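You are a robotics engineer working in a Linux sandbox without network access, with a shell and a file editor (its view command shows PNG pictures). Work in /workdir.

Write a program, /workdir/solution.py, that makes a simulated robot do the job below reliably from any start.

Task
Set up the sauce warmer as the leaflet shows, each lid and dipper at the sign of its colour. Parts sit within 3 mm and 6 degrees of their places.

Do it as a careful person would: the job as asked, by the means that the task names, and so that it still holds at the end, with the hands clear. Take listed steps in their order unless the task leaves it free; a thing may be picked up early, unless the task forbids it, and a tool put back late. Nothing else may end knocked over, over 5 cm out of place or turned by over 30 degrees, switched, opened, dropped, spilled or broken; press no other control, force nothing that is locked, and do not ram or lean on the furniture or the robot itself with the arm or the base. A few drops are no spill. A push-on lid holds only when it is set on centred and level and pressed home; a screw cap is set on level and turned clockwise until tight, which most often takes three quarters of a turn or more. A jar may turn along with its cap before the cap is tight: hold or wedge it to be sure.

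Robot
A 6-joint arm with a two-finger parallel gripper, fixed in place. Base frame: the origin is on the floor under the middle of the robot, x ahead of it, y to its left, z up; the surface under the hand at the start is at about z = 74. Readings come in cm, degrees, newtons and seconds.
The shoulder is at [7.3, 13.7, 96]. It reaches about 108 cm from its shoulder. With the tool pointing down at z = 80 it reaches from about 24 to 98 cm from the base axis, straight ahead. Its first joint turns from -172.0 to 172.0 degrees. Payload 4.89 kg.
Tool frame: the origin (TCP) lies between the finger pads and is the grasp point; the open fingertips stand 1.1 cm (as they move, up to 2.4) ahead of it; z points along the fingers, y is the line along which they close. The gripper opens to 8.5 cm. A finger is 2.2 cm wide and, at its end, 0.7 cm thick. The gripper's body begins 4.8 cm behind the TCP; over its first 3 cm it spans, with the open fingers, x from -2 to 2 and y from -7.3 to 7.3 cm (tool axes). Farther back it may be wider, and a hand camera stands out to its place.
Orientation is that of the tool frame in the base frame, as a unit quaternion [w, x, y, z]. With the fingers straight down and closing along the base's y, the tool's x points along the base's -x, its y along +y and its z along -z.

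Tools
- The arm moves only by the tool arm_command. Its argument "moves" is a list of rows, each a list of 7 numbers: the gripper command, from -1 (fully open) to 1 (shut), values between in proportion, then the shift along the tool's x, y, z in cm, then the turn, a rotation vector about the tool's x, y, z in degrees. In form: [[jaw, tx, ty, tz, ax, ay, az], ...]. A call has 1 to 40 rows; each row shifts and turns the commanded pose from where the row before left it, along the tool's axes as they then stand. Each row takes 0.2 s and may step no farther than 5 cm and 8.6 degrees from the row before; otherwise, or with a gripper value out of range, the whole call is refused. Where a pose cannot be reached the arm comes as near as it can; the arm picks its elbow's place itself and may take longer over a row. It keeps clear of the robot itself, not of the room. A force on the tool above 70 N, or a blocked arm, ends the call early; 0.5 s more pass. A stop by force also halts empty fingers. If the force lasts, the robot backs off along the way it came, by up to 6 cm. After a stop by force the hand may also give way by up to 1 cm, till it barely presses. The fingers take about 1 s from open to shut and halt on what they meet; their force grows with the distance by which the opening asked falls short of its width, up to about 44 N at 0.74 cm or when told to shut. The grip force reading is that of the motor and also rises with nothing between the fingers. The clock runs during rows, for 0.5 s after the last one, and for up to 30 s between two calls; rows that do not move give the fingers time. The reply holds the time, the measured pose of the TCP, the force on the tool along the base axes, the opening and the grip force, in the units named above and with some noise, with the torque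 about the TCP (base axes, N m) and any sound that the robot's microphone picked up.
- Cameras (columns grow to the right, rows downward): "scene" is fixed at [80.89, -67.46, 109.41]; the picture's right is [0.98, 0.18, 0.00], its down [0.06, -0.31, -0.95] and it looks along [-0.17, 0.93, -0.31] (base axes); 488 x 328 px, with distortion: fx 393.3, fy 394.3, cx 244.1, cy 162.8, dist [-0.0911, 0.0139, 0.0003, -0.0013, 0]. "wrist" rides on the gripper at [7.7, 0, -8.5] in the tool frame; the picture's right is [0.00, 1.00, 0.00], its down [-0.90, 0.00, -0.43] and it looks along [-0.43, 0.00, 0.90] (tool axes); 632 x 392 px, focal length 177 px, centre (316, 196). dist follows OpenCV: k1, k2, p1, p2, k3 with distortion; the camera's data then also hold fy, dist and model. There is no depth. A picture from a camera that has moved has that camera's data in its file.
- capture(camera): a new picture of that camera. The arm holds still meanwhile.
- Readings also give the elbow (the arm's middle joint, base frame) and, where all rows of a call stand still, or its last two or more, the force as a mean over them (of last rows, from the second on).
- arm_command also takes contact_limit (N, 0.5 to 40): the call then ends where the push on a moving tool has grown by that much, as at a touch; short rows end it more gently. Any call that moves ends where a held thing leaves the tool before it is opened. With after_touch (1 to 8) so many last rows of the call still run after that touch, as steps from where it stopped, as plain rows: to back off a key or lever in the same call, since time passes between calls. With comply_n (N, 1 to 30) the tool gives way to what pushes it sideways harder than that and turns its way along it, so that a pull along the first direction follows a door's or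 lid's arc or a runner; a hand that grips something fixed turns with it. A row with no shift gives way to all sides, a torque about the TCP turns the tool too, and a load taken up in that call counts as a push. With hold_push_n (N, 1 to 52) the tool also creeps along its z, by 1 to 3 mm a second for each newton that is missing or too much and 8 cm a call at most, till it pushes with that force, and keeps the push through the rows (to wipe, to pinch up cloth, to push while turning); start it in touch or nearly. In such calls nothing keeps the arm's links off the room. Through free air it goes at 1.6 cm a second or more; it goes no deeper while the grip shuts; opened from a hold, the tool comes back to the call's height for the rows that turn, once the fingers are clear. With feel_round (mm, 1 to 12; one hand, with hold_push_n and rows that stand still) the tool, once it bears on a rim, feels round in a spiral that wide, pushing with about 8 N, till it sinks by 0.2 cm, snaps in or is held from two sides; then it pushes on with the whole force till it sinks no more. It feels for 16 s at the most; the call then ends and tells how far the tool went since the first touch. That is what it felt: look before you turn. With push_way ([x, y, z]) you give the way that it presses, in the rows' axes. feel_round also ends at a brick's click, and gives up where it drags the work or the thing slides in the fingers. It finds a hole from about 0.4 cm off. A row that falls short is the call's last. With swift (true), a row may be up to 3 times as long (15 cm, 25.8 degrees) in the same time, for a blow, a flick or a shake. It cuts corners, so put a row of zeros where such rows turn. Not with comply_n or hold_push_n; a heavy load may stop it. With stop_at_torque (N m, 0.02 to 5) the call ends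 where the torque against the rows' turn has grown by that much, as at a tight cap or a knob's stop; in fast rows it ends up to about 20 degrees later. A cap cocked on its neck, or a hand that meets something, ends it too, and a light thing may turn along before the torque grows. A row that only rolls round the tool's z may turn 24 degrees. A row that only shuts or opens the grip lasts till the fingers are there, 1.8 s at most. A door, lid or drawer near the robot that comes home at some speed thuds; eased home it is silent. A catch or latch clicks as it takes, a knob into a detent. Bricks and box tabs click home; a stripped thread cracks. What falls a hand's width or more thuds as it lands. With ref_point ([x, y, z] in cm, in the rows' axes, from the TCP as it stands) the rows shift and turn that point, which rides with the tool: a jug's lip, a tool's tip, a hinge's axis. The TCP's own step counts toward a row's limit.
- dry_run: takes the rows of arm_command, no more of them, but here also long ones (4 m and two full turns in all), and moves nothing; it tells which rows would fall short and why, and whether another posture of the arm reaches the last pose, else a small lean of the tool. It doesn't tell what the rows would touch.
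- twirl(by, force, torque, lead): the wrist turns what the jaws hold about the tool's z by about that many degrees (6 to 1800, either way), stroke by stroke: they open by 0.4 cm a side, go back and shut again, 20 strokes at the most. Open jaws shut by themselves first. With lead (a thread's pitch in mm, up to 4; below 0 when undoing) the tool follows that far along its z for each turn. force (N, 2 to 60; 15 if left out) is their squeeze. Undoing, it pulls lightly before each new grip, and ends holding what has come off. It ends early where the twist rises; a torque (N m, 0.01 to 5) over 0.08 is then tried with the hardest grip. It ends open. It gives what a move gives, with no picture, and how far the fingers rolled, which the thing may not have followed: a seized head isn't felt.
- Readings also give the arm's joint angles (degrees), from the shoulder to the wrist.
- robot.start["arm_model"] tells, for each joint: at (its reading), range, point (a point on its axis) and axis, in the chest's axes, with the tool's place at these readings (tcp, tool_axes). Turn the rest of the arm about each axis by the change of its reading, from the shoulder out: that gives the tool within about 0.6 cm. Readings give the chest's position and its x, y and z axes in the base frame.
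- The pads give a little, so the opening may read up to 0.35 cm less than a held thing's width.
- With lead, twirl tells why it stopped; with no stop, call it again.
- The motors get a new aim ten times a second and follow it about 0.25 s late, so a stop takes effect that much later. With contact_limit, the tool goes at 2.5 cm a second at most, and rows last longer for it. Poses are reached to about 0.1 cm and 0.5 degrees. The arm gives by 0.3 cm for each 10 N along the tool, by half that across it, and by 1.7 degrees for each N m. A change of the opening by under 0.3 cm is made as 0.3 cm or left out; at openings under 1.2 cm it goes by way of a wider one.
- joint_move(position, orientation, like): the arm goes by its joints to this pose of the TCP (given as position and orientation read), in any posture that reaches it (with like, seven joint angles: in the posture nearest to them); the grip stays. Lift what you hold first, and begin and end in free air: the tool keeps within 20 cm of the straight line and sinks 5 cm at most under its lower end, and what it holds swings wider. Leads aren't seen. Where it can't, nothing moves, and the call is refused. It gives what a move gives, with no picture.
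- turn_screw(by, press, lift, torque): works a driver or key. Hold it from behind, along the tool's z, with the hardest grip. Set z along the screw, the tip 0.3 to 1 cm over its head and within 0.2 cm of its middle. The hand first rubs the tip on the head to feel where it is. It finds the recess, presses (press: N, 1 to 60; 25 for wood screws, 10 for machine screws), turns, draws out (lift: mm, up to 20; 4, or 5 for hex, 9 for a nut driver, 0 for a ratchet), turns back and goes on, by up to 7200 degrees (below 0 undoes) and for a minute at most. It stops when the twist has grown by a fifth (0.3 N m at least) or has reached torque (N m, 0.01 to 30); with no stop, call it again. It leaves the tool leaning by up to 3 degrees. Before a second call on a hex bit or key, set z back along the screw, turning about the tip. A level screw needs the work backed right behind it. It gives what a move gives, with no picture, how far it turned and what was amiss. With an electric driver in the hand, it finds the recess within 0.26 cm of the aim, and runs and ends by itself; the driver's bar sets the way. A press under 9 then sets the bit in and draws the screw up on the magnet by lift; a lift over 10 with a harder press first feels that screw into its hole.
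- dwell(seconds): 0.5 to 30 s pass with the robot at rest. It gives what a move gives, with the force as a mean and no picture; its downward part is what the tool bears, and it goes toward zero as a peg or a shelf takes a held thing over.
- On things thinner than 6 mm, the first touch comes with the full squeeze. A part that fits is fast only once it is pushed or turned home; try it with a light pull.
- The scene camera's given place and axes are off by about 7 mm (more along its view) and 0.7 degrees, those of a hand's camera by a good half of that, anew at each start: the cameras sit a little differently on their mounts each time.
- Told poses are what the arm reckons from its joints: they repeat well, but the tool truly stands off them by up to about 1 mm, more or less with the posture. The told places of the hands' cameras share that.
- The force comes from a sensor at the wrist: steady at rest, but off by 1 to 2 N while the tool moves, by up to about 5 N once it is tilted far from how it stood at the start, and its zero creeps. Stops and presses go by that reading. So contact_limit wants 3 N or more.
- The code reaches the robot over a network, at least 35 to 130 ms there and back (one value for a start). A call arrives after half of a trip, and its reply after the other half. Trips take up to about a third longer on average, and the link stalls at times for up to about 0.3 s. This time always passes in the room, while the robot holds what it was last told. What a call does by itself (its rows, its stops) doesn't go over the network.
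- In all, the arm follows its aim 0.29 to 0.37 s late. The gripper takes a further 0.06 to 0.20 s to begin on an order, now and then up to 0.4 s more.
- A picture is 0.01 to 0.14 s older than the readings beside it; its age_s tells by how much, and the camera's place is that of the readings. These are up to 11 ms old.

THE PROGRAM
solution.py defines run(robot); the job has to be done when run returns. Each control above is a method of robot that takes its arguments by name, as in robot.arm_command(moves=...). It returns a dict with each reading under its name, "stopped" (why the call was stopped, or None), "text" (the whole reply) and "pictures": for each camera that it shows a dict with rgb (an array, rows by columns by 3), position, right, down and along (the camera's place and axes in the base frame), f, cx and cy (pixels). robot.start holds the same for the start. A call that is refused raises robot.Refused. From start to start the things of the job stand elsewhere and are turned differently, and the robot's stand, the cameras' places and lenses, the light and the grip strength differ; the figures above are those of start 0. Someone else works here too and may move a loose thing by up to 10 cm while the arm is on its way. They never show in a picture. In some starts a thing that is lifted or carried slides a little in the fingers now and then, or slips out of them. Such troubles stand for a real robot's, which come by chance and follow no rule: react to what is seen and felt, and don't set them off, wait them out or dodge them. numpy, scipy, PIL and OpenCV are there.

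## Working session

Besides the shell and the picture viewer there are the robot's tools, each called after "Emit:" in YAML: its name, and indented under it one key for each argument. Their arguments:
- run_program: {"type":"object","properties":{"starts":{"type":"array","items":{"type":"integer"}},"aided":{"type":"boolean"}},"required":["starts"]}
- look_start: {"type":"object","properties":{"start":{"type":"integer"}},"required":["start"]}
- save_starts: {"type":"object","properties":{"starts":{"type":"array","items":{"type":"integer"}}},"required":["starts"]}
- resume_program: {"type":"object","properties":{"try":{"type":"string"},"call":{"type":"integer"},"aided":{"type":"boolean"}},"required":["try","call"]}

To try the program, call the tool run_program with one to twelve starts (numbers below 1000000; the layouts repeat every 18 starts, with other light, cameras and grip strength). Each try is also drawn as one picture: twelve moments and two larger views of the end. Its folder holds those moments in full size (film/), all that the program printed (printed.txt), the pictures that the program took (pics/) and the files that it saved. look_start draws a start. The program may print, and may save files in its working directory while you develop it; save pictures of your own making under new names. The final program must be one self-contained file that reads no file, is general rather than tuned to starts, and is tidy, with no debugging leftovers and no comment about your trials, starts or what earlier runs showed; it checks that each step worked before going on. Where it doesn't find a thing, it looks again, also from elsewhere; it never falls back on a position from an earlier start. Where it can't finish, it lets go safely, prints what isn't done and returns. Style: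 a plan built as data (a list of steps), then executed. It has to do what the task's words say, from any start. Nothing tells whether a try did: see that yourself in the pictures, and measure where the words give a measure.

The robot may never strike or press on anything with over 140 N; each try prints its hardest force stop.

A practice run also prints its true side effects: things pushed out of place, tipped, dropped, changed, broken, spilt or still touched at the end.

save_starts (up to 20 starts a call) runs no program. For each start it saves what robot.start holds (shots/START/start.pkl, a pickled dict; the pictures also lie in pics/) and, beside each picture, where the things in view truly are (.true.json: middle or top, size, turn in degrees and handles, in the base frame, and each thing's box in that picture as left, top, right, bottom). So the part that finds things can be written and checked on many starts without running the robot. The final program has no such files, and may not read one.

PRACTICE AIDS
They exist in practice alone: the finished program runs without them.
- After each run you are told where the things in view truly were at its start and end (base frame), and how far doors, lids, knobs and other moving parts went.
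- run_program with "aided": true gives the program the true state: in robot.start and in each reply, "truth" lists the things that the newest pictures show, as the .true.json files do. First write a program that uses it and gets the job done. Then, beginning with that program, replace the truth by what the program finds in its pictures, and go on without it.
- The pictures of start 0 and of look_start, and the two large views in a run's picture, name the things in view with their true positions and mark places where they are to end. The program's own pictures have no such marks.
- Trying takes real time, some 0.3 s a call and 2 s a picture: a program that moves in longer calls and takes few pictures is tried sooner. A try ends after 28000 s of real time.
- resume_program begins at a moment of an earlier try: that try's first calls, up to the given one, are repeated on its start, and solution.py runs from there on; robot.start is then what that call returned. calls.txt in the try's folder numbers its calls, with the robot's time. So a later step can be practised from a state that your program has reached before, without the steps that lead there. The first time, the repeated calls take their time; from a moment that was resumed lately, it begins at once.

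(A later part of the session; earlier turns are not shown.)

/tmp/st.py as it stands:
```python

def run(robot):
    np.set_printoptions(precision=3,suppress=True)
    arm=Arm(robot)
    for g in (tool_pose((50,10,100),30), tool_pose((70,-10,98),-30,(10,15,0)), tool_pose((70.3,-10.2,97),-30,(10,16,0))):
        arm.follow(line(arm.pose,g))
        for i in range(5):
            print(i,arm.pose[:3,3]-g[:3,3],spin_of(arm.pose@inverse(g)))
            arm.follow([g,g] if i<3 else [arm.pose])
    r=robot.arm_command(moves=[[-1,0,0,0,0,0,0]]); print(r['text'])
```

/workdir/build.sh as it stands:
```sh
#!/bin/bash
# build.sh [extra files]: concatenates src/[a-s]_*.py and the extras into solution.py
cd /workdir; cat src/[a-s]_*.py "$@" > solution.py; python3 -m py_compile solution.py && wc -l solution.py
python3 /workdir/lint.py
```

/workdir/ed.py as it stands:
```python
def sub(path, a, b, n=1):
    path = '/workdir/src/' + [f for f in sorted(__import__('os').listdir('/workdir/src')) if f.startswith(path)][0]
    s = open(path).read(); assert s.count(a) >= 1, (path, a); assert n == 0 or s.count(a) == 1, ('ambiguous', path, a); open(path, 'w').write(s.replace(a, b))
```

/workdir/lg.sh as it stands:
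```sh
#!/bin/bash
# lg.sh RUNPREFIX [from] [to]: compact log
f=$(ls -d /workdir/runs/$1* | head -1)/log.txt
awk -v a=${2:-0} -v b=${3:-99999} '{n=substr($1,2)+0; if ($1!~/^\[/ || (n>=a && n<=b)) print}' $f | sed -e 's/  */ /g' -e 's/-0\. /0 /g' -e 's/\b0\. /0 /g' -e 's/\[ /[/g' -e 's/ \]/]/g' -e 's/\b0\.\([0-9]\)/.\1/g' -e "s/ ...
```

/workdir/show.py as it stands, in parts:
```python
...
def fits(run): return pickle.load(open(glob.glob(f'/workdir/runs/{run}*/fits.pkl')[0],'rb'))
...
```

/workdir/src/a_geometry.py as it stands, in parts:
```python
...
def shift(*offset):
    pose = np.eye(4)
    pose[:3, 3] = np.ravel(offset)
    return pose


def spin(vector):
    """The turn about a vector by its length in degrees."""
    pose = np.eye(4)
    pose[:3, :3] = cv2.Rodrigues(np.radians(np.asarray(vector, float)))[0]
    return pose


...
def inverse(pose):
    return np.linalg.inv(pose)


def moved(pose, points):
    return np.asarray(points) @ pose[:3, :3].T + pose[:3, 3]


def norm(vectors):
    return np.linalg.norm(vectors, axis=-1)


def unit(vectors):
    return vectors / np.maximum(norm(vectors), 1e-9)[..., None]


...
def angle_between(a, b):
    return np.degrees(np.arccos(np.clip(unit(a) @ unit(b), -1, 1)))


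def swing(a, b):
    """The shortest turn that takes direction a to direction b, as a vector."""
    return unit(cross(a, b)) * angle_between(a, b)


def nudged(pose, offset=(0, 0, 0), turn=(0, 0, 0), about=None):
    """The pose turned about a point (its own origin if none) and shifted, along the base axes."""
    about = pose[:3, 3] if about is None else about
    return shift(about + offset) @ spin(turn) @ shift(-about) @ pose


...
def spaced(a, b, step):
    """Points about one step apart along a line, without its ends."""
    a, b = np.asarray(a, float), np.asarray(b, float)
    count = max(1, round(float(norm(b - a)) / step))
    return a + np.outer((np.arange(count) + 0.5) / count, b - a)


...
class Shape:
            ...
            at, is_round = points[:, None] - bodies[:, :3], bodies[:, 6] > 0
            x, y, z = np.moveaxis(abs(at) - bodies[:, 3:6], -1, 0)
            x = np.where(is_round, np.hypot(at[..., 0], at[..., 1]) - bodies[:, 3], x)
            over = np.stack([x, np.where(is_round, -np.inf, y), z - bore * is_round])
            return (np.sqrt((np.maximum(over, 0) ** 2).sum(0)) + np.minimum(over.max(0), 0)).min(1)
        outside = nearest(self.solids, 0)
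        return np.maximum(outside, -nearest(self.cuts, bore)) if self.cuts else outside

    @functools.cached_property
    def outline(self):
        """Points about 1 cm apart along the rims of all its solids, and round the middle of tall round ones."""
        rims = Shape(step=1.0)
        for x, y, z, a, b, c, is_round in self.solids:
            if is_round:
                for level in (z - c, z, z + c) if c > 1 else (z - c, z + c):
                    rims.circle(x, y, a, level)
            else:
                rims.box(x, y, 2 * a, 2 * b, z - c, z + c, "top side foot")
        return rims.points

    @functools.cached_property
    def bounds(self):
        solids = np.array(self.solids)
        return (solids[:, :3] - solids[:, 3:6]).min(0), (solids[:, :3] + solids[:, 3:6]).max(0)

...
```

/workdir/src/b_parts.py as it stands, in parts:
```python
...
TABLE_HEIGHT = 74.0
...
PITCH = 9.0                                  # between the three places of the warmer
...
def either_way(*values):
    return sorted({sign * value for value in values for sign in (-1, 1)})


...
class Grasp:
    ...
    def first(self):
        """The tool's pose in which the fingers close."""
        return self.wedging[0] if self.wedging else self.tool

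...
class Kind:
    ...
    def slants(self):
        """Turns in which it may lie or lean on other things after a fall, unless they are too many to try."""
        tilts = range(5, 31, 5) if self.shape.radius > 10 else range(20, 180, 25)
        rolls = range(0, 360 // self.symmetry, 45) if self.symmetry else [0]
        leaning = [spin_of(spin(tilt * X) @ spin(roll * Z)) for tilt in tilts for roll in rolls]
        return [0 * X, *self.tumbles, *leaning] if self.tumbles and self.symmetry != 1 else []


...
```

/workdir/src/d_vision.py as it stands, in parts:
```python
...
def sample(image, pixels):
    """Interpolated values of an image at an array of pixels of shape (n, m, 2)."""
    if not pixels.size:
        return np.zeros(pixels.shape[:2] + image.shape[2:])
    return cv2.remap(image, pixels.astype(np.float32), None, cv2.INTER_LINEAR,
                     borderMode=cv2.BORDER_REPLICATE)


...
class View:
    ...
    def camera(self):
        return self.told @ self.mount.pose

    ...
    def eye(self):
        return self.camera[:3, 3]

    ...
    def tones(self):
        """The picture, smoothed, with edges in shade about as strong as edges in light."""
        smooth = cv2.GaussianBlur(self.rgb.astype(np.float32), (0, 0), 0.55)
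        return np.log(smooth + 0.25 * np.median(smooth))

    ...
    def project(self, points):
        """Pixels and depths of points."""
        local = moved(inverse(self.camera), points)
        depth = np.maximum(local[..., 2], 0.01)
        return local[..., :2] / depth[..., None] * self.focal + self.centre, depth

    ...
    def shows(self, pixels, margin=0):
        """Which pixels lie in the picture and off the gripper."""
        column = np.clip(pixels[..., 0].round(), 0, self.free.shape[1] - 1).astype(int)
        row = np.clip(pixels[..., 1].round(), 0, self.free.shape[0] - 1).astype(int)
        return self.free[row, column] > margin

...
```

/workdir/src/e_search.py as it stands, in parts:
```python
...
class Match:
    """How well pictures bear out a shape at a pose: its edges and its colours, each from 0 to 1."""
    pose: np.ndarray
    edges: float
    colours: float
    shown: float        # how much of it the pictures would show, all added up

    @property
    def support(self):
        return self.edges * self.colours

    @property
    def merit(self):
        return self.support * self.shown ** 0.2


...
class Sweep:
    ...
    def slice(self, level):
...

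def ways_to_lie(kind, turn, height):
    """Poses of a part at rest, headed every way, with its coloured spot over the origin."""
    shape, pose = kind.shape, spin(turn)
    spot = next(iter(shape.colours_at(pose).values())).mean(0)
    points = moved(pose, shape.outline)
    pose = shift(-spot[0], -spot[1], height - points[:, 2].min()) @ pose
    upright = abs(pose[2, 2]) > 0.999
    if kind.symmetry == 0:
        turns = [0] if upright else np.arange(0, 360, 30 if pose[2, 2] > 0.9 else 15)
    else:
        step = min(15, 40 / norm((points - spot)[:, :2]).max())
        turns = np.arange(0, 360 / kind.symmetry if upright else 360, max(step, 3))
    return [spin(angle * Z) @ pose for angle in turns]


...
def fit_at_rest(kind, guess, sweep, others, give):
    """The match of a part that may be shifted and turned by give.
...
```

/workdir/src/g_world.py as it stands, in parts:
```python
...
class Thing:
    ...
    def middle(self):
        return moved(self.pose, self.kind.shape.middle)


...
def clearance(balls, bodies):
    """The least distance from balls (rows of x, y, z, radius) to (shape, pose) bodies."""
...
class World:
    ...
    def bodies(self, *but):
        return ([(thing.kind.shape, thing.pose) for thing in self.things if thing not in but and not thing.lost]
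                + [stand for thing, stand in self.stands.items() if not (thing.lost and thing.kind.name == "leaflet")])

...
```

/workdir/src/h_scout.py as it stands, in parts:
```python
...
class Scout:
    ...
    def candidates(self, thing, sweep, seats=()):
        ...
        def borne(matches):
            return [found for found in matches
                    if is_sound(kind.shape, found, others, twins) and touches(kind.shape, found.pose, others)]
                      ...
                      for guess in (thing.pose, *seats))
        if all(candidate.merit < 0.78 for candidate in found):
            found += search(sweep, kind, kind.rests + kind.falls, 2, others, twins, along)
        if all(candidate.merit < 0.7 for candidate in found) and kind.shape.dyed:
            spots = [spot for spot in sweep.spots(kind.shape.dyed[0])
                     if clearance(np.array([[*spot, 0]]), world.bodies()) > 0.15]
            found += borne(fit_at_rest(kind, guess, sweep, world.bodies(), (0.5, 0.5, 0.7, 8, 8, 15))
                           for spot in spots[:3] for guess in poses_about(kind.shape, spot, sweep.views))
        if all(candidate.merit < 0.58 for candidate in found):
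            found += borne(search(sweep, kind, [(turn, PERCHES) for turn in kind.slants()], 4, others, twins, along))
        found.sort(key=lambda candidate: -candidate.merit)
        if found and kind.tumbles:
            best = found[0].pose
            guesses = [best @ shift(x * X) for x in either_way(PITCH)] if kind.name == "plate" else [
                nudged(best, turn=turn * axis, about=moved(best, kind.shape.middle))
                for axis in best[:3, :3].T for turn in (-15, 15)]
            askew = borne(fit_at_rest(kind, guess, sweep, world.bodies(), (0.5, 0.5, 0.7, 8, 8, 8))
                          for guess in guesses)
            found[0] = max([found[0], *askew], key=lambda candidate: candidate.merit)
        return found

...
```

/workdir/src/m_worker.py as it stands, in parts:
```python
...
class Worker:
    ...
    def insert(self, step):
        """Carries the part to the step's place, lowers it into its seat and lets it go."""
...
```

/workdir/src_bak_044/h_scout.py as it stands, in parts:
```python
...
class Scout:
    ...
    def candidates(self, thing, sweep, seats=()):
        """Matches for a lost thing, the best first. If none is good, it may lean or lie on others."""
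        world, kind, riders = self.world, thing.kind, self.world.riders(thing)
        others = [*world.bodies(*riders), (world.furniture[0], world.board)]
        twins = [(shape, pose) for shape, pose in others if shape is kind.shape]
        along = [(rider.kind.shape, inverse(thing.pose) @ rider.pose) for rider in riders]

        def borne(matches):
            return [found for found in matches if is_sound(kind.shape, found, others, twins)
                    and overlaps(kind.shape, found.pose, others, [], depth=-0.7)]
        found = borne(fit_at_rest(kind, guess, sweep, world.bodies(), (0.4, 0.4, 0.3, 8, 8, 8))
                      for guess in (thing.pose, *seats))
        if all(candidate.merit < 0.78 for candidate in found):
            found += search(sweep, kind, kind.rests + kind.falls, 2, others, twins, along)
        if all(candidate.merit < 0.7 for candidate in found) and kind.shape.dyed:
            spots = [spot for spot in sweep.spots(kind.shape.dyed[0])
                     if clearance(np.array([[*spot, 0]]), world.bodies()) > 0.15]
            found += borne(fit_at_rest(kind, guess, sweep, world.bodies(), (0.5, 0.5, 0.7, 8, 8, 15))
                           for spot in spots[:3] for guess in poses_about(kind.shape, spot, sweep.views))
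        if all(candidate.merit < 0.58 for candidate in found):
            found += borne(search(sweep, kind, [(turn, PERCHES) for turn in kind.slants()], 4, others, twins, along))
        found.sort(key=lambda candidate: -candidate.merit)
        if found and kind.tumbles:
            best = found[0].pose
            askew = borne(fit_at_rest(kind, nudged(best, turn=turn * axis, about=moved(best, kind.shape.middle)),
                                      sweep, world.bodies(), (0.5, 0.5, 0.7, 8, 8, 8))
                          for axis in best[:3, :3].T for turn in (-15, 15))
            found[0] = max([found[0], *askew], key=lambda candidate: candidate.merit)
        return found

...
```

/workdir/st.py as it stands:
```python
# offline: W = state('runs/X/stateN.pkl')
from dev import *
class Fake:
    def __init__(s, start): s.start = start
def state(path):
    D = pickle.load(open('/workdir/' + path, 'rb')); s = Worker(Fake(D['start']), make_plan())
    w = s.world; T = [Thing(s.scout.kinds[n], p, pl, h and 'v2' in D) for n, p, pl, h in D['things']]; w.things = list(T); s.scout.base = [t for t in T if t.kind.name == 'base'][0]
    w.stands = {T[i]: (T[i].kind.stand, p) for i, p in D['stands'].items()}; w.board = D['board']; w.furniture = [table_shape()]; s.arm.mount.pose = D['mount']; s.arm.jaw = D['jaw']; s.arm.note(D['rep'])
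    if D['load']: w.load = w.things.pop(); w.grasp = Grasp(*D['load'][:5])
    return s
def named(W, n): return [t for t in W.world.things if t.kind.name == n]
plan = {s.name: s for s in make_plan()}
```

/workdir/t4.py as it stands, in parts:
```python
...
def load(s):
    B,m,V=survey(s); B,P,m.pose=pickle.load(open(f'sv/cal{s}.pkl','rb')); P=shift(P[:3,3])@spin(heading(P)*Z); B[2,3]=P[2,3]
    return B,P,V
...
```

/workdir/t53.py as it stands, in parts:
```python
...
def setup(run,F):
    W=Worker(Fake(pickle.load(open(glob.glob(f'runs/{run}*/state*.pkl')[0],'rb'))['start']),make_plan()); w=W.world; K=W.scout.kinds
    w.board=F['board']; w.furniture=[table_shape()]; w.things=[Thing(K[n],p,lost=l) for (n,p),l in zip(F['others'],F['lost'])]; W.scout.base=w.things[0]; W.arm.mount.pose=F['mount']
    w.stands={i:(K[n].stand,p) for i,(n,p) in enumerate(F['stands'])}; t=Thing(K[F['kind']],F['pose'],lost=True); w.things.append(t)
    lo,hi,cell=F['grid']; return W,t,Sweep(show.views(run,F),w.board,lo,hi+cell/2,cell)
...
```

Emit:
resume_program:
  try: "044_start9"
  call: 170
  aided: true

```text
start 9: the program ran to its end; ended at 579 s after 101 calls; force stops 0; side effects: none; picture: runs/050_start9/film.png
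truly, at the start (base frame, cm): warmer base middle [63.8, 27.9, 77.0], turned -45.0 degrees; warming candle middle [43.2, 16.4, 76.1], turned 130.0 degrees; sauce pot middle [17.3, 42.8, 77.6], turned -55.0 degrees; yellow knob lid middle [93.1, -2.8, 76.6], turned -92.0 degrees; yellow dipper middle [100.7, 20.9, 75.7], turned -42.0 degrees; yellow dhal sign middle [70.9, -6.0, 77.2], turned -45.0 degrees; warming candle middle [48.3, 22.3, 76.1], turned -48.0 degrees; sauce pot middle [31.8, 50.8, 77.6], turned -45.0 degrees; green knob lid middle [101.0, 8.1, 76.2], turned 101.0 degrees; green dipper middle [78.9, 0.5, 82.0], turned -17.0 degrees; green chutney sign middle [74.8, -2.2, 77.2], turned -45.0 degrees; warming candle middle [66.1, -9.5, 75.7], turned -25.0 degrees; sauce pot middle [44.8, 63.2, 77.4], turned -78.0 degrees; red knob lid middle [81.5, -15.2, 76.6], turned 8.0 degrees; red dipper middle [83.8, 9.7, 82.0], turned 8.0 degrees; red sambal sign middle [64.5, 0.3, 77.2], turned -45.0 degrees
truly, at the end (base frame, cm): warmer base middle [63.8, 27.9, 77.0], turned -45.0 degrees; warming candle middle [63.1, 27.2, 77.9], turned 145.0 degrees; sauce pot middle [17.3, 42.8, 77.6], turned -55.0 degrees; yellow knob lid middle [93.1, -2.8, 76.6], turned -92.0 degrees; yellow dipper middle [100.7, 20.9, 75.7], turned -42.0 degrees; yellow dhal sign middle [70.9, -6.0, 77.2], turned -45.0 degrees; warming candle middle [56.8, 33.6, 77.9], turned -47.0 degrees; sauce pot middle [31.8, 50.8, 77.6], turned -45.0 degrees; green knob lid middle [101.0, 8.1, 76.2], turned 101.0 degrees; green dipper middle [78.9, 0.5, 82.0], turned -17.0 degrees; green chutney sign middle [74.8, -2.2, 77.2], turned -45.0 degrees; sauce pot middle [44.8, 63.2, 77.4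], turned -78.0 degrees; red knob lid middle [81.5, -15.2, 76.6], turned 8.0 degrees; red dipper middle [83.8, 9.7, 82.0], turned 8.0 degrees; red sambal sign middle [64.5, 0.3, 77.2], turned -45.0 degrees; end panel middle [53.3, 37.1, 81.4], turned -45.0 degrees
top plate: the arm was stopped on its way: test drop
top plate: the plate is not to be seen any more
the warmer is set up
```

```bash
cd /workdir; ./lg.sh 050_start9 | grep -v "DRY\|SITS.*True\| base\b" | cut -c1-150 | head -90
```

```text
[170] top plate: pick at [-25.5 0 1.7] tilt 0 cost 3.0 w1.45 lean 43/43 clr .7/3.0 hid .3
[179] SLID w1.37 e0.88 c1.0 s0.2 [-.01 .02 .41] [-.2 0 -.2] 
[181] INJECT top plate [-16.2 0 14.7]
[182] TROUBLE the arm was stopped on its way: test drop [-16.2 0 14.7]
[196] cands ['e0.63 c1.0 s1.8 [-.1 6.5 2.] t0', 'e0.63 c1.0 s1.8 [-.1 6.5 2.] t0']
[205] cands ['e0.62 c1.0 s1.5 [-.1 6.5 2.] t0', 'e0.62 c1.0 s1.5 [-.1 6.5 2.] t0']
[217] search plate 3 [] 2s
[217] search plate 26 [] 177s
[217] cands []
[229] search plate 3 [] 2s
[229] search plate 26 [] 242s
[229] cands []
[241] search plate 3 [] 5s
[241] search plate 26 [] 463s
[241] cands []
[241] QUIT top plate the plate is not to be seen any more
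[260] refit candle False e0.50 c0.3 s3.7 [0 0 0.] [0 0 -0.]
[269] search candle 7 [] 0s
[269] search candle 10 ['e0.50 c1.0 s0.6'] 6s
[269] cands []
[269] examine candle False e0.43 c0.6 s1.9 [-.01 .01 0] [0 0 -0.] | true [.04 .06 -.2] tilt 0 inbase [-8.98 -.93 2.9]
[269] SITS candle False [-.04 -.03 .03] [.1 -.7 0] | true [.04 .06 -.2] tilt 0 inbase [-8.98 -.93 2.9]
[269] refit panel True e0.72 c1.0 s1.7 [.04 .08 -.01] [.6 -.6 0]
[271] END 1081s real, cpu 921s, clock 579.2
```

```bash
cd /workdir && cat pic.py show.py | head -40; ls runs/050_start9/pics | head -50 | tr '\n' ' '
```

```text
# pic.py RUN cols scale call...: montage of the wrist pictures taken at these calls
import sys,glob,cv2,numpy as np
d=glob.glob(f'/workdir/runs/{sys.argv[1]}*/')[0]; cols,s=int(sys.argv[2]),float(sys.argv[3])
caps=[int(l.split()[0]) for l in open(d+'calls.txt') if 'capture' in l]; files=sorted((f for f in glob.glob(d+'pics/*_wrist.png') if '/000_' not in f),key=lambda f:int(f.split('/')[-1].split('_')[0])); caps=caps[-len(files):]
ims=[]
for n in map(int,sys.argv[4:]):
    i=int(np.argmin(abs(np.array(caps)-n))); im=cv2.resize((255*(cv2.imread(files[i])/255.)**.8).astype(np.uint8),None,fx=s,fy=s,interpolation=cv2.INTER_AREA if s<1 else cv2.INTER_CUBIC); cv2.putText(im,str(caps[i]),(3,14),0,.5,(0,255,255),1); ims.append(im)
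while len(ims)%cols: ims.append(ims[0]*0)
cv2.imwrite('/workdir/v/a.png',np.vstack([np.hstack(ims[i:i+cols]) for i in range(0,len(ims),cols)]))
# show.py RUN idx...|tag=.. : overlays of the logged fits
from dev import *
kinds=make_kinds()
def fits(run): return pickle.load(open(glob.glob(f'/workdir/runs/{run}*/fits.pkl')[0],'rb'))
def views(run,F):
    d=glob.glob(f'/workdir/runs/{run}*/')[0]; m=Mount(); m.pose=F['mount']; out=[]
    caps=[int(l.split()[0]) for l in open(d+'calls.txt') if 'capture' in l]; files=sorted(glob.glob(d+'pics/*_wrist.png'),key=lambda f:int(f.split('/')[-1].split('_')[0])); files=[f for f in files if '/000_' not in f]
    for n,op,tool in F['views']:
        v=View(loadpic(files[caps.index(n)][:-4]),op,m); v.tool=tool; v.n=n; out.append(v)
    return out
def others(F): return [(kinds[n].shape,p) for n,p in F['others']]+[(kinds[n].stand,p) for n,p in F['stands']]
if __name__=='__main__':
    run=sys.argv[1]; A=fits(run); ims=[]
    for a in sys.argv[2:]:
        n,_,kind=a.partition(':')
        for F in [F for F in A if F['views'][-1][0]==int(n) and (kind in F['kind'])][:1]:
            v=views(run,F)[-1]; im=overlay(v,[(kinds[F['kind']].shape,F['pose'])],pad=25,size=(500,400)); cv2.putText(im,f"{n} {F['tag']} {F['kind']}",(3,14),0,.5,(0,255,255),1); ims.append(im)
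    grid(ims,min(3,len(ims)))
201_wrist.json 201_wrist.png 205_wrist.json 205_wrist.png 211_wrist.json 211_wrist.png 219_wrist.json 219_wrist.png 222_wrist.json 222_wrist.png 226_wrist.json 226_wrist.png 229_wrist.json 229_wrist.png 232_wrist.json 232_wrist.png 235_wrist.json 235_wrist.png 239_wrist.json 239_wrist.png 242_wrist.json 242_wrist.png 245_wrist.json 245_wrist.png 248_wrist.json 248_wrist.png 251_wrist.json 251_wrist.png 255_wrist.json 255_wrist.png 258_wrist.json 258_wrist.png 261_wrist.json 261_wrist.png 264_wrist.json 264_wrist.png 268_wrist.json 268_wrist.png 271_wrist.json 271_wrist.png 274_wrist.json 274_wrist.png 277_wrist.json 277_wrist.png 281_wrist.json 281_wrist.png 284_wrist.json 284_wrist.png 287_wrist.json 287_wrist.png 
```

```bash
cd /workdir && python3 pic.py 050_start9 2 1 199 202 205 211
```

```text
(no output)
```

View /workdir/v/a.png

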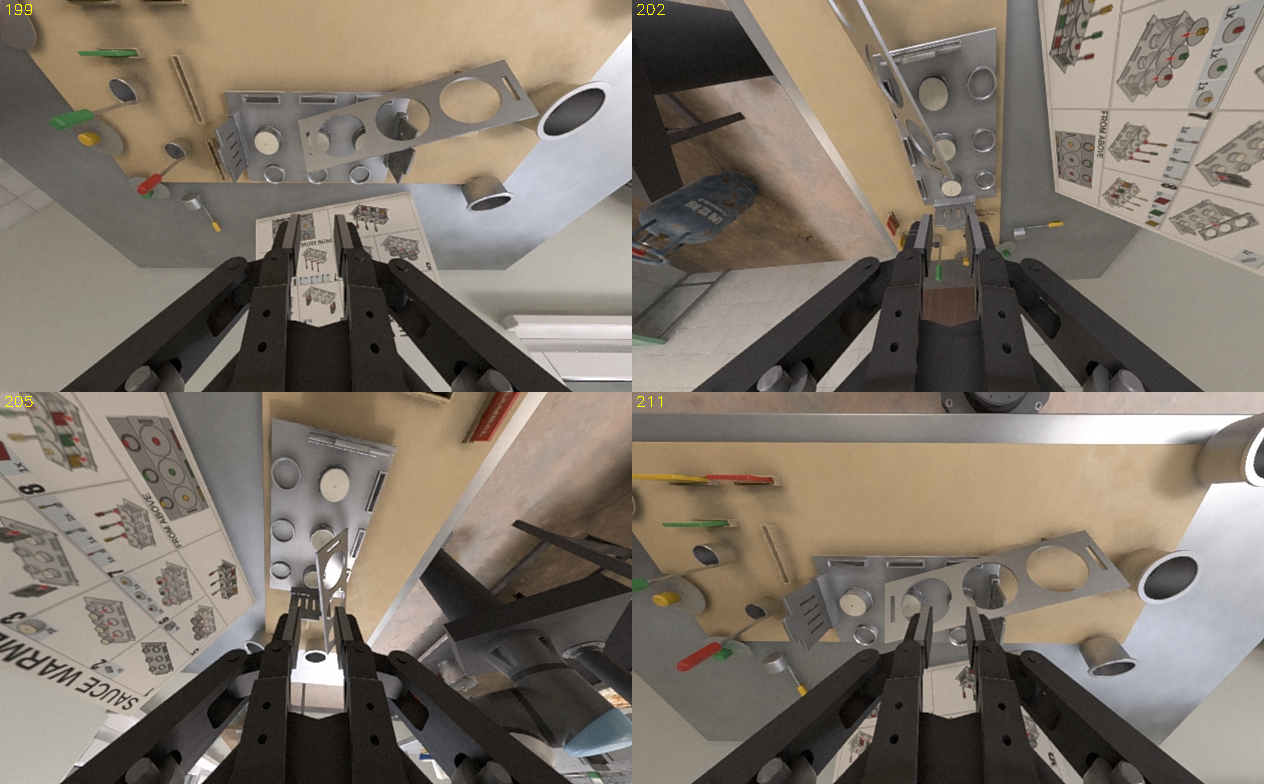

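```bash
cd /workdir && python3 - <<'E'
import glob,pickle,re
for d in sorted(glob.glob('runs/0[34]*/')):
    G=[]
    for f in glob.glob(d+'state*.pkl'):
        try: D=pickle.load(open(f,'rb'))
        except Exception: continue
        G.append((round(D['rep']['grip_force'],1),round(D['rep']['gripper_width'],1)))
    if G and max(G)[0]>3: print(d,sorted(G)[-3:])
E
cat runs/044_start13/printed.txt | head -5; grep -n "SLID" runs/0[3-4]*/log.txt | grep -v "s0.2 " | sed -e 's/  */ /g' | cut -c1-150 | tail -40
```

```text
runs/033_start32/ [(37.4, 0.5), (37.4, 0.5), (37.4, 0.5)]
runs/040_start3/ [(0.1, 5.6), (0.2, 5.6), (17.1, 0.0)]
runs/040_start8/ [(0.1, 5.6), (0.2, 8.5), (20.3, 0.0)]
runs/041_start10/ [(0.1, 1.7), (0.1, 1.7), (32.5, 0.0)]
runs/041_start2/ [(35.0, 0.0), (35.2, 0.0), (35.4, 0.0)]
runs/042_start7/ [(0.1, 8.5), (0.2, 0.4), (35.0, 0.0)]
runs/043_start12/ [(26.5, 3.6), (26.5, 3.6), (27.0, 0.0)]
top plate: it slipped out of the fingers
top plate: no grasp is clear
top plate: no grasp is clear
top plate: no grasp is clear
yellow dipper: the arm was stopped on its way: test drop
runs/043_start15/log.txt:287:[966] SLID w3.49 e0.48 c1.0 s0.3 [0.1 0.02 0.19] [-0.6 -0.1 0.4] | true [ 0.12 -0.02 0.16] tilt 0
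runs/043_start15/log.txt:302:[1004] SLID w1.21 e0.60 c1.0 s0.3 [0.11 0.07 0.26] [-0.4 0.5 0.1] | true [-0.02 -0.06 -0.19] tilt 1
runs/043_start15/log.txt:329:[1080] SLID w5.20 e0.55 c1.0 s0.4 [ 0.14 -0. 0.58] [ 0.2 3.4 -0.2] | true [-0. 0.49 -0.06] tilt 15
runs/043_start15/log.txt:346:[1138] SLID w5.20 e0.66 c1.0 s0.3 [-0.32 0. 0.08] [-0. -4.5 0.1] | true [ 0. -0.15 -0.83] tilt 8
runs/044_start13/log.txt:22:[105] SLID w4.32 e0.81 c1.0 s0.6 [-0. 0.02 0.18] [-0. -0.9 0. ] | true [ 0.16 0.05 -0.31] tilt 1
runs/044_start13/log.txt:152:[540] SLID w1.61 e0.72 c1.0 s0.3 [-0.01 0.01 0.25] [-0. -0.1 -0.2] | true [ 0.08 -0.07 0.04] tilt 1
runs/044_start13/log.txt:211:[712] SLID w5.20 e0.76 c1.0 s0.3 [ 0.12 0.01 -0.43] [-0.1 0. 0.8] | true [ 0.2 -0.01 0. ] tilt 72
runs/044_start13/log.txt:265:[850] SLID w5.20 e0.82 c1.0 s0.4 [-0.01 -0.06 0.76] [0.6 5. 0.3] | true [0.04 0.18 0.1 ] tilt 109
runs/044_start13/log.txt:277:[904] SLID w5.20 e0.83 c0.7 s0.4 [-0.25 0.01 -0.33] [-0.2 0.6 0.4] | true [ 0.03 0.09 -0.31] tilt 90
runs/044_start13/log.txt:278:[909] SLID w5.20 e0.83 c1.0 s0.4 [ 0.41 -0.01 -0.22] [ 0.1 0.8 -0. ] | true [ 0.06 0.22 -0.49] tilt 0
runs/044_start13/log.txt:286:[922] SLID w5.20 e0.70 c1.0 s0.3 [-0.53 0.02 0.28] [-0.7 -1.5 1. ] | true [0.06 0.05 0.28] tilt 1
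runs/044_start16/log.txt:34:[144] SLID w0.48 e0.41 c1.0 s0.7 [0.49 0. 1.34] [-0. 1.8 0. ] 
runs/044_start16/log.txt:43:[165] SLID w0.48 e0.46 c1.0 s0.7 [-2.14 0. 0.05] [ -0. -13. 0.] 
runs/044_start16/log.txt:127:[431] SLID w2.96 e0.57 c1.0 s0.4 [ 0.17 0.02 -0.05] [-0. 3.1 0.6] | true [-0.09 0.09 -0.17] tilt 88
runs/044_start16/log.txt:213:[739] SLID w5.20 e0.84 c1.0 s0.5 [-0.14 -0.05 0.73] [ 0.4 -1.7 -0.5] | true [-0.07 -0.22 -0.01] tilt 1
runs/044_start16/log.txt:262:[920] SLID w5.20 e0.71 c1.0 s0.5 [ 0.06 0.05 -0.37] [-0.4 -1. -0.1] | true [-0.09 -0.01 -0.1 ] tilt 67
runs/044_start16/log.txt:263:[925] SLID w5.20 e0.77 c1.0 s0.5 [-0.09 0.01 -0.1 ] [-0.1 -0.2 -0.4] | true [-0.03 -0.15 -0.14] tilt 2
runs/044_start16/log.txt:270:[953] SLID w5.20 e0.75 c1.0 s0.3 [-1.18 -0. -0.65] [ -0.1 -18.4 0.1] | true [-0.09 0.68 -0.12] tilt 1
runs/044_start16/log.txt:279:[978] SLID w5.20 e0.74 c1.0 s0.3 [-0.22 -0.02 -0.34] [ 0.3 0.5 -0.5] | true [-0.08 0.09 -0.24] tilt 70
runs/044_start16/log.txt:280:[983] SLID w5.20 e0.80 c1.0 s0.4 [ 0.06 -0. 0.21] [ 0. 0.4 -0. ] | true [-0.03 0.02 -0.1 ] tilt 1
runs/044_start16/log.txt:310:[1080] SLID w5.20 e0.77 c1.0 s0.3 [-0.23 0. 0.12] [ 0. -3.5 -0.3] | true [-0.05 -0.12 -0.16] tilt 3
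runs/044_start16/log.txt:317:[1094] SLID w5.20 e0.73 c1.0 s0.3 [-0.12 0.02 -0.06] [-0.2 -0.6 0.1] | true [-0.03 -0.34 -0.19] tilt 0
runs/044_start16/log.txt:323:[1104] SLID w5.20 e0.77 c1.0 s0.3 [ 0.66 -0.01 -0.89] [ 0. 14.6 0.3] | true [-0.09 -0.12 -0.17] tilt 19
runs/044_start16/log.txt:355:[1179] SLID w5.20 e0.81 c1.0 s0.4 [0.33 0.02 0.31] [-0.2 6.9 -0.2] | true [-0.05 0.07 0. ] tilt 111
runs/044_start16/log.txt:356:[1184] SLID w5.20 e0.70 c1.0 s0.4 [-0.27 0.04 0.08] [-0.3 -2.7 -0.1] | true [-0.06 -0.03 -0.19] tilt 176
runs/044_start16/log.txt:361:[1209] SLID w5.20 e0.66 c1.0 s0.5 [0.07 0.04 0.12] [-0.6 0.5 -0.3] | true [-0.13 -0.03 0.01] tilt 135
runs/044_start16/log.txt:367:[1235] SLID w5.20 e0.69 c1.0 s0.3 [-0.13 -0.01 -0.04] [ 0.1 -0.7 0.2] | true [-0.13 -0.1 -0.25] tilt 3
runs/044_start5/log.txt:17:[104] SLID w4.35 e0.74 c1.0 s0.5 [ 0.3 -0.02 -0.23] [0.2 2.1 0. ] | true [-0.08 0.04 -0.63] tilt 0
runs/044_start5/log.txt:47:[161] SLID w0.51 e0.40 c1.0 s0.6 [ 0.25 0. -0.16] [-0. 1.6 0. ] 
runs/044_start5/log.txt:234:[761] SLID w5.20 e0.86 c1.0 s0.5 [0.12 0.03 0.14] [-0.4 -0.6 -0.1] | true [-0.1 0.03 -0.22] tilt 61
runs/044_start5/log.txt:255:[834] SLID w5.20 e0.72 c0.8 s0.4 [-0.1 -0. -0.4] [-0.2 0.7 0.5] | true [-0.15 0.17 -0.37] tilt 90
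runs/044_start5/log.txt:256:[839] SLID w5.20 e0.82 c1.0 s0.4 [ 0.49 -0.02 -0.14] [0.2 0.7 0.1] | true [-0.02 0.05 -0.69] tilt 1
runs/044_start5/log.txt:263:[854] SLID w5.20 e0.72 c1.0 s0.4 [ 0.14 -0.01 -0.14] [-0.2 -1.3 0.6] | true [-0.01 0.11 -0.7 ] tilt 1
runs/044_start5/log.txt:291:[932] SLID w5.20 e0.78 c1.0 s0.4 [-0.28 -0.07 0.06] [ 0.6 -3.3 -0.2] | true [-0.01 -0.02 -0.16] tilt 0
runs/044_start9/log.txt:34:[137] SLID w0.49 e0.32 c1.0 s0.6 [ 0.28 0. -0.24] [-0. 1.4 0. ] 
runs/049_start9/log.txt:21:[212] SLID w1.57 e0.81 c1.0 s0.4 [-0.04 0.12 0.29] [ 0.2 -0.4 0.5] 
runs/049_start9/log.txt:26:[221] SLID w1.57 e0.83 c1.0 s0.4 [ 0.02 -0.02 -0.02] [-0.1 0. -0. ] 
runs/049_start9/log.txt:28:[224] SLID w1.57 e0.82 c1.0 s0.4 [0.03 0.01 0.01] [-0.1 -0. 0.1] 
runs/049_start9/log.txt:30:[227] SLID w1.57 e0.82 c1.0 s0.4 [-0.05 -0. 0. ] [ 0. -0. -0.2] 
runs/049_start9/log.txt:32:[230] SLID w1.57 e0.83 c1.0 s0.4 [0.02 0.02 0.08] [-1. 0.1 0.1] 
```

```bash
cd /workdir && cat t53.py; python3 -c "
import cv2; print(cv2.__version__, cv2.createLineSegmentDetector())"; grep -n "poses_about" *.py src/*.py | cut -c1-100
```

```text
# t53.py RUN call...: replay of Scout.candidates
from st import *
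import show,cProfile,pstats
def setup(run,F):
    W=Worker(Fake(pickle.load(open(glob.glob(f'runs/{run}*/state*.pkl')[0],'rb'))['start']),make_plan()); w=W.world; K=W.scout.kinds
    w.board=F['board']; w.furniture=[table_shape()]; w.things=[Thing(K[n],p,lost=l) for (n,p),l in zip(F['others'],F['lost'])]; W.scout.base=w.things[0]; W.arm.mount.pose=F['mount']
    w.stands={i:(K[n].stand,p) for i,(n,p) in enumerate(F['stands'])}; t=Thing(K[F['kind']],F['pose'],lost=True); w.things.append(t)
    lo,hi,cell=F['grid']; return W,t,Sweep(show.views(run,F),w.board,lo,hi+cell/2,cell)
if __name__=='__main__':
  for a in sys.argv[1:]:
    run,n=a.split(':')
    for F in [F for F in show.fits(run) if F['tag']=='cand' and F['views'][-1][0]==int(n)][:1]:
        W,t,sw=setup(run,F); t0=time.time(); pr=cProfile.Profile(); R=pr.runcall(W.scout.candidates,t,sw,F['seats']) if 'P' in __import__('os').environ else W.scout.candidates(t,sw,F['seats'])
        print(a,F['kind'],f'{time.time()-t0:.0f}s',[f"{x.support:.2f} s{x.shown:.1f} {moved(inverse(W.world.board)@x.pose,t.kind.shape.middle).round(1)} t{angle_between(x.pose[:3,2],Z):.0f}" for x in R[:4]],flush=True)
        if 'P' in __import__('os').environ: pstats.Stats(pr).sort_stats('cumtime').print_stats(14)
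4.12.0 < cv2.LineSegmentDetector 0x7fd3ed75cc10>
solution.py:1071:def poses_about(shape, spot, views, count=8):
solution.py:1837:                           for spot in spots[:3] for guess in poses_about(kind.shap
t59.py:9:            t0=time.time(); G=list(poses_about(sh,s,sw.views)); t1=time.time(); R=[fit_at_r
src/e_search.py:255:def poses_about(shape, spot, views, count=8):
src/h_scout.py:140:                           for spot in spots[:3] for guess in poses_about(kind.sh
```

```bash
cd /workdir && python3 - <<'E'
from ed import sub
s=open('src/e_search.py').read()
a=s.index('def poses_about('); b=s.index('def ways_to_lie(')
new='''def agreement(views, points, tangents):
    """For each row of edge points, how well views bear out that edges run through them."""
    total = np.zeros(len(points))
    for view, start in itertools.product(views, range(0, len(points), 600)):
        rows = slice(start, start + 600)
        pixels = view.project(points[rows])[0]
        x, y = np.moveaxis(unit(view.project(points[rows] + 0.05 * tangents[rows])[0] - pixels), -1, 0)
        cos, sin = np.moveaxis(sample(view.grain, pixels), -1, 0)
        total[rows] += (cos * (y * y - x * x) - sin * 2 * x * y).mean(1)
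    return total


def likeliest(shape, poses, views, count):
    """Of an array of poses, the few that views bear out best, all different and none deep in the table."""
    some = slice(None, None, len(shape.points) // 70 + 1)
    points = shape.points[some] @ poses[:, :3, :3].swapaxes(1, 2) + poses[:, None, :3, 3]
    above = points[..., 2].min(1) > TABLE_HEIGHT - 1
    poses, points = poses[above], points[above]
    scores = agreement(views, points, shape.tangents[some] @ poses[:, :3, :3].swapaxes(1, 2))
    for _ in range(count if above.any() else 0):
        best = scores.argmax()
        scores[norm(points[:, ::8] - points[best, ::8]).max(1) < 1.5] = -np.inf
        yield poses[best]


def poses_about(shape, spot, views):
    """The likeliest poses, turned any way, of a shape whose dyed block lies at a spot."""
    step = 40 / norm(shape.points - shape.dyed[1]).max()
    angles = [(yaw, tilt, roll - yaw) for tilt in np.arange(step / 2, 180, step) for roll in range(0, 360, 30)
              for yaw in np.arange(0, 360, step / np.sin(np.radians(tilt)))]
    poses = np.tile(shift(spot), (len(angles), 1, 1))
    poses[:, :3, :3] = Rotation.from_euler("ZXZ", angles, degrees=True).as_matrix()
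    return likeliest(shape, poses @ shift(-shape.dyed[1]), sorted(views, key=lambda view: norm(view.eye - spot))[:5], 8)


def long_edges(views, near):
    """The ends of long straight edges that views agree on, within 25 cm of a point; the surest first."""
    heights, found = np.mgrid[0:22:0.4, 0:22:0.4].reshape(2, -1).T + TABLE_HEIGHT, []
    parts = np.linspace(0, 1, 12)[:, None]
    for view in views:
        grey = cv2.normalize(view.tones.sum(2), None, 0, 255, cv2.NORM_MINMAX, cv2.CV_8U)
        for segment in cv2.createLineSegmentDetector().detect(grey)[0].reshape(-1, 2, 2):
            if norm(segment[1] - segment[0]) > 50 and view.shows(segment.mean(0), 3):
                rays = np.c_[(segment - view.centre) / view.focal, (1, 1)] @ view.camera[:3, :3].T
                ends = view.eye + rays * ((heights - view.eye[2]) / rays[:, 2])[..., None]
                ends = ends[norm(ends - near).max(1) < 25]
                if len(ends):
                    along = ends[:, 1:] - ends[:, :1]
                    scores = agreement(views, ends[:, :1] + parts * along, unit(along))
                    found.append((scores.max(), ends[scores.argmax()]))
    return [ends for _, ends in sorted(found, key=lambda pair: -pair[0])]


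def poses_along(shape, ends, views):
    """The likeliest poses of a long sheet that has one of its long edges on the line through two points."""
    edge = shift(ends.mean(0)) @ spin(swing(X, ends[1] - ends[0]))
    rolled = np.array([edge @ spin(roll * X) for roll in range(0, 360, 5)])
    slid = np.array([shift(x, shape.bounds[1][1], -shape.middle[2]) for x in np.arange(-12, 12.1, 0.5)])
    return likeliest(shape, (rolled[:, None] @ slid).reshape(-1, 4, 4), views, 2)


'''
open('src/e_search.py','w').write(s[:a]+new+s[b:])
sub('d_', '''    @property
    def hsv(self):''', '''    @functools.cached_property
    def grain(self):
        return cv2.GaussianBlur(np.dstack(grain(self.tones)) * (self.free > 3)[..., None], (0, 0), 1.2)

    @property
    def hsv(self):''')
sub('b_', '''        tilts = range(5, 31, 5) if self.shape.radius > 10 else range(20, 180, 25)
''', '')
sub('b_', "for tilt in tilts for roll in rolls]", "for tilt in range(20, 180, 25) for roll in rolls]")
sub('b_', "if self.tumbles and self.symmetry != 1 else []", "if self.tumbles and self.symmetry != 1 and not self.heavy else []")
sub('h_', '''        if all(candidate.merit < 0.58 for''', '''        if all(candidate.merit < 0.78 for candidate in found) and kind.name == "plate":
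            views = sorted(sweep.views, key=lambda view: norm(view.eye - thing.middle))[:6]
            edges = [ends for ends in long_edges(views, thing.middle)
                     if clearance(np.insert(spaced(*ends, 2), 3, 0, axis=1), world.bodies()) > -0.2
                     and np.median([clearance(np.array([[*point, 0]]), world.bodies()) for point in spaced(*ends, 2)]) > 0.4]
            found += borne(fit_at_rest(kind, guess, sweep, world.bodies(), (0.5, 0.5, 0.7, 8, 8, 8))
                           for ends in edges[:12] for guess in poses_along(kind.shape, ends, views))
        if all(candidate.merit < 0.58 for''')
sub('h_', '''            guesses = [best @ shift(x * X) for x in either_way(PITCH)] if kind.name == "plate" else [
                nudged(best, turn=turn * axis, about=moved(best, kind.shape.middle))
                for axis in best[:3, :3].T for turn in (-15, 15)]
            askew = borne(fit_at_rest(kind, guess, sweep, world.bodies(), (0.5, 0.5, 0.7, 8, 8, 8))
                          for guess in guesses)
''', '''            askew = borne(fit_at_rest(kind, nudged(best, turn=turn * axis, about=moved(best, kind.shape.middle)),
                                      sweep, world.bodies(), (0.5, 0.5, 0.7, 8, 8, 8))
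                          for axis in best[:3, :3].T for turn in (-15, 15))
''')
E
./build.sh src/x_debug.py; cat > t72.py <<'E'
from t53 import *
for a in sys.argv[1:]:
    run,n=a.split(':')
    F=[F for F in show.fits(run) if F['tag']=='cand' and F['views'][-1][0]==int(n)][0]
    W,t,sw=setup(run,F); w=W.world; t0=time.time(); E=long_edges(sw.views,t.middle); print(a,len(E),round(time.time()-t0),'s')
    for ends in E[:30]:
        c=[clearance(np.array([[*p,0]]),w.bodies()) for p in spaced(*ends,2)]
        t0=time.time(); R=[fit_at_rest(t.kind,g,sw,w.bodies(),(.5,.5,.7,8,8,8)) for g in poses_along(t.kind.shape,ends,sw.views)] if np.median(c)>.4 else []
        print(moved(inverse(w.board),ends).round(1).ravel(),f'{min(c):.1f} {np.median(c):.1f} {time.time()-t0:.0f}s',[f"{x.support:.2f} {moved(inverse(w.board)@x.pose,t.kind.shape.middle).round(1)} t{angle_between(x.pose[:3,2],Z):.0f}" for x in R])
E
python3 t72.py 050:217
```

```text
2487 solution.py
long lines: [1883]Traceback (most recent call last):
  File "/workdir/t72.py", line 5, in <module>
    W,t,sw=setup(run,F); w=W.world; t0=time.time(); E=long_edges(sw.views,t.middle); print(a,len(E),round(time.time()-t0),'s')
           ~~~~~^^^^^^^
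  File "/workdir/t53.py", line 8, in setup
    lo,hi,cell=F['grid']; return W,t,Sweep(show.views(run,F),w.board,lo,hi+cell/2,cell)
                                           ~~~~~~~~~~^^^^^^^
  File "/workdir/show.py", line 9, in views
    v=View(loadpic(files[caps.index(n)][:-4]),op,m); v.tool=tool; v.n=n; out.append(v)
                   ~~~~~^^^^^^^^^^^^^^^
IndexError: list index out of range
```

```bash
cd /workdir && sed -i "s|files=\[f for f in files if '/000_' not in f\]|files=[f for f in files if '/000_' not in f]; caps=caps[-len(files):]|" show.py && python3 t72.py 050:217
```

```text
050:217 59 1 sTraceback (most recent call last):
  File "/workdir/t72.py", line 7, in <module>
    c=[clearance(np.array([[*p,0]]),w.bodies()) for p in spaced(*ends,2)]
                                    ~~~~~~~~^^
  File "/workdir/src/g_world.py", line 93, in bodies
    + [stand for thing, stand in self.stands.items() if not (thing.lost and thing.kind.name == "leaflet")])
                                                             ^^^^^^^^^^
AttributeError: 'int' object has no attribute 'lost'
```

```bash
cd /workdir && sed -i "s|w.stands={i:(K\[n\].stand,p) for i,(n,p) in enumerate(F\['stands'\])}|w.stands={Thing(K[n],p):(K[n].stand,p) for n,p in F['stands']}|" t53.py && python3 t72.py 050:217
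```

```text
050:217 59 1 s
[-5.4 -2.2  2.   1.7 -2.2  2. ] 0.2 0.2 0s []
[-22.4   0.5  10.4 -27.5  -0.9  10. ] 3.0 3.0 0s ['0.82 [-12.3   0.3   6.9] t55', '0.16 [-24.3  -0.1   6. ] t91']
[  3.6  -2.1   2.  -11.2  -2.1   1.6] -0.1 0.0 0s []
[-26.1  -6.4   2.8 -27.9  -1.5  10. ] 2.4 3.0 0s ['0.15 [-24.3   2.8  12.5] t125', '0.13 [-24.3   3.2  14.8] t125']
[-17.    2.   10.4 -27.8  -1.   10. ] 3.0 3.0 0s ['0.82 [-12.3   0.3   6.9] t55', '0.36 [-12.2  -0.1   7.2] t43']
[-21.7   4.9   2.8 -29.9   5.   -1.2] 0.2 0.2 0s []
[-27.5  -1.2  10.8 -14.2   2.4  10.8] 1.4 3.0 0s ['0.82 [-12.3   0.3   6.9] t125', '0.40 [-11.4   0.6   7. ] t125']
[-13.8   2.9  10.4 -22.3   0.6  10.4] 0.9 2.9 0s ['0.82 [-12.3   0.3   6.9] t55', '0.31 [-11.    0.8   6.7] t54']
[-9.3 -1.9  3.2  3.4  1.6  3.6] 0.3 1.2 0s ['0.82 [-12.3   0.3   6.9] t55', '0.37 [-12.5  -0.    7.1] t60']
[-24.    0.1  10.  -15.    2.4  10.8] 1.9 3.0 0s ['0.82 [-12.3   0.3   6.9] t125', '0.44 [-12.4   0.6   6.7] t123']
[-10.3   3.5  11.2 -16.9   1.7  10.8] 1.0 1.9 0s ['0.82 [-12.3   0.3   6.9] t55', '0.31 [-12.   -0.1   7.4] t47']
[-11.3  -2.4   3.2   3.3   1.6   3.6] 0.3 1.0 0s ['0.62 [-12.3   0.5   6.8] t52', '0.35 [-12.5  -0.    7.2] t60']
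[-28.4   5.6   1.2 -20.4   5.4   4.8] 0.8 1.7 0s ['0.09 [-24.    4.5   8.7] t99', '0.20 [-16.3   2.3  10.8] t127']
[-13.2  -2.9   3.2 -25.9  -6.4   2.8] 1.5 1.7 0s ['0.82 [-12.3   0.3   6.9] t125', '0.52 [-21.   -2.    6.6] t125']
[-29.6   4.    0.4 -21.7   4.    4.4] 0.2 1.0 0s ['0.15 [-22.    3.9  10.2] t89', '0.14 [-20.6   3.9  10.9] t89']
[-12.3  -2.7   3.2 -26.   -6.4   2.8] 1.5 1.8 0s ['0.82 [-12.3   0.3   6.9] t125', '0.52 [-21.   -2.    6.6] t125']
[-27.2  -1.2  10.8  -4.3   5.1  11.2] 1.2 3.0 0s ['0.82 [-12.3   0.3   6.9] t125', '0.40 [-13.2   0.1   6.9] t125']
[-29.2   4.    1.6 -22.3   4.    0.8] 0.2 0.2 0s []
[ 8.6 -0.8  7.6  8.   7.4  8. ] 3.0 3.0 0s ['0.13 [11.5  2.8  5.2] t138', '0.07 [12.7 -1.7  4.3] t138']
[8.6 1.1 7.6 8.6 9.5 7.6] 3.0 3.0 0s ['0.09 [12.3 -1.1  4.6] t137', '0.16 [ 6.8 11.9  3.2] t66']
[ 3.3  1.8  3.6  1.6  6.6 11.2] 2.4 3.0 0s ['0.14 [ 6.2  6.5 11.7] t122', '0.26 [-4.3  8.6 15.9] t56']
[-12.8 -15.5  12.4  -6.4 -18.2   4.8] 3.0 3.0 0s ['0.87 [ -5.9 -15.7  11.3] t71', '0.00 [ -7.8 -15.3  13.7] t71']
[-22.   19.8  -0.8 -12.   21.7   0.4] 0.0 0.4 0s []
[ 8.6 -3.6  6.4  5.4 -2.1  1.6] 0.4 1.4 0s ['0.19 [ 6.5 -5.  11.8] t73', '0.16 [ 7.3 -5.4 13.1] t74']
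[ -2.3  11.9  11.6 -25.9  17.4  -1.2] 2.6 3.0 0s ['0.48 [-16.8  12.8   9. ] t67', '0.47 [-13.9  12.1  10.7] t67']
[-12.8 -19.1   2.4  -8.5 -14.5  15.6] 3.0 3.0 0s ['0.00 [ -4.5 -15.6  12.7] t110', '0.88 [ -4.  -14.6  14.3] t109']
[ 8.5  1.8 14.   4.5  0.  18. ] 3.0 3.0 0s ['0.13 [17.   4.7 12.2] t82', '0.07 [13.4 -0.8  9.1] t45']
[-17.8 -12.7  20.4 -15.4 -17.8   5.6] 3.0 3.0 0s ['0.81 [-12.3 -14.5  14.4] t71', '0.79 [-12.1 -14.3  15.1] t71']
[ 2.5  9.5 17.2 -2.5 11.5 12.4] 3.0 3.0 0s ['0.55 [-11.8  12.9   9.9] t67', '0.13 [-9.9 12.1 11.6] t67']
[-27.6 -16.9   8.4 -13.1 -19.    2.8] 3.0 3.0 0s ['0.00 [-12.1 -17.6   7.3] t71', '0.00 [-13.5 -17.3   7.8] t71']
```

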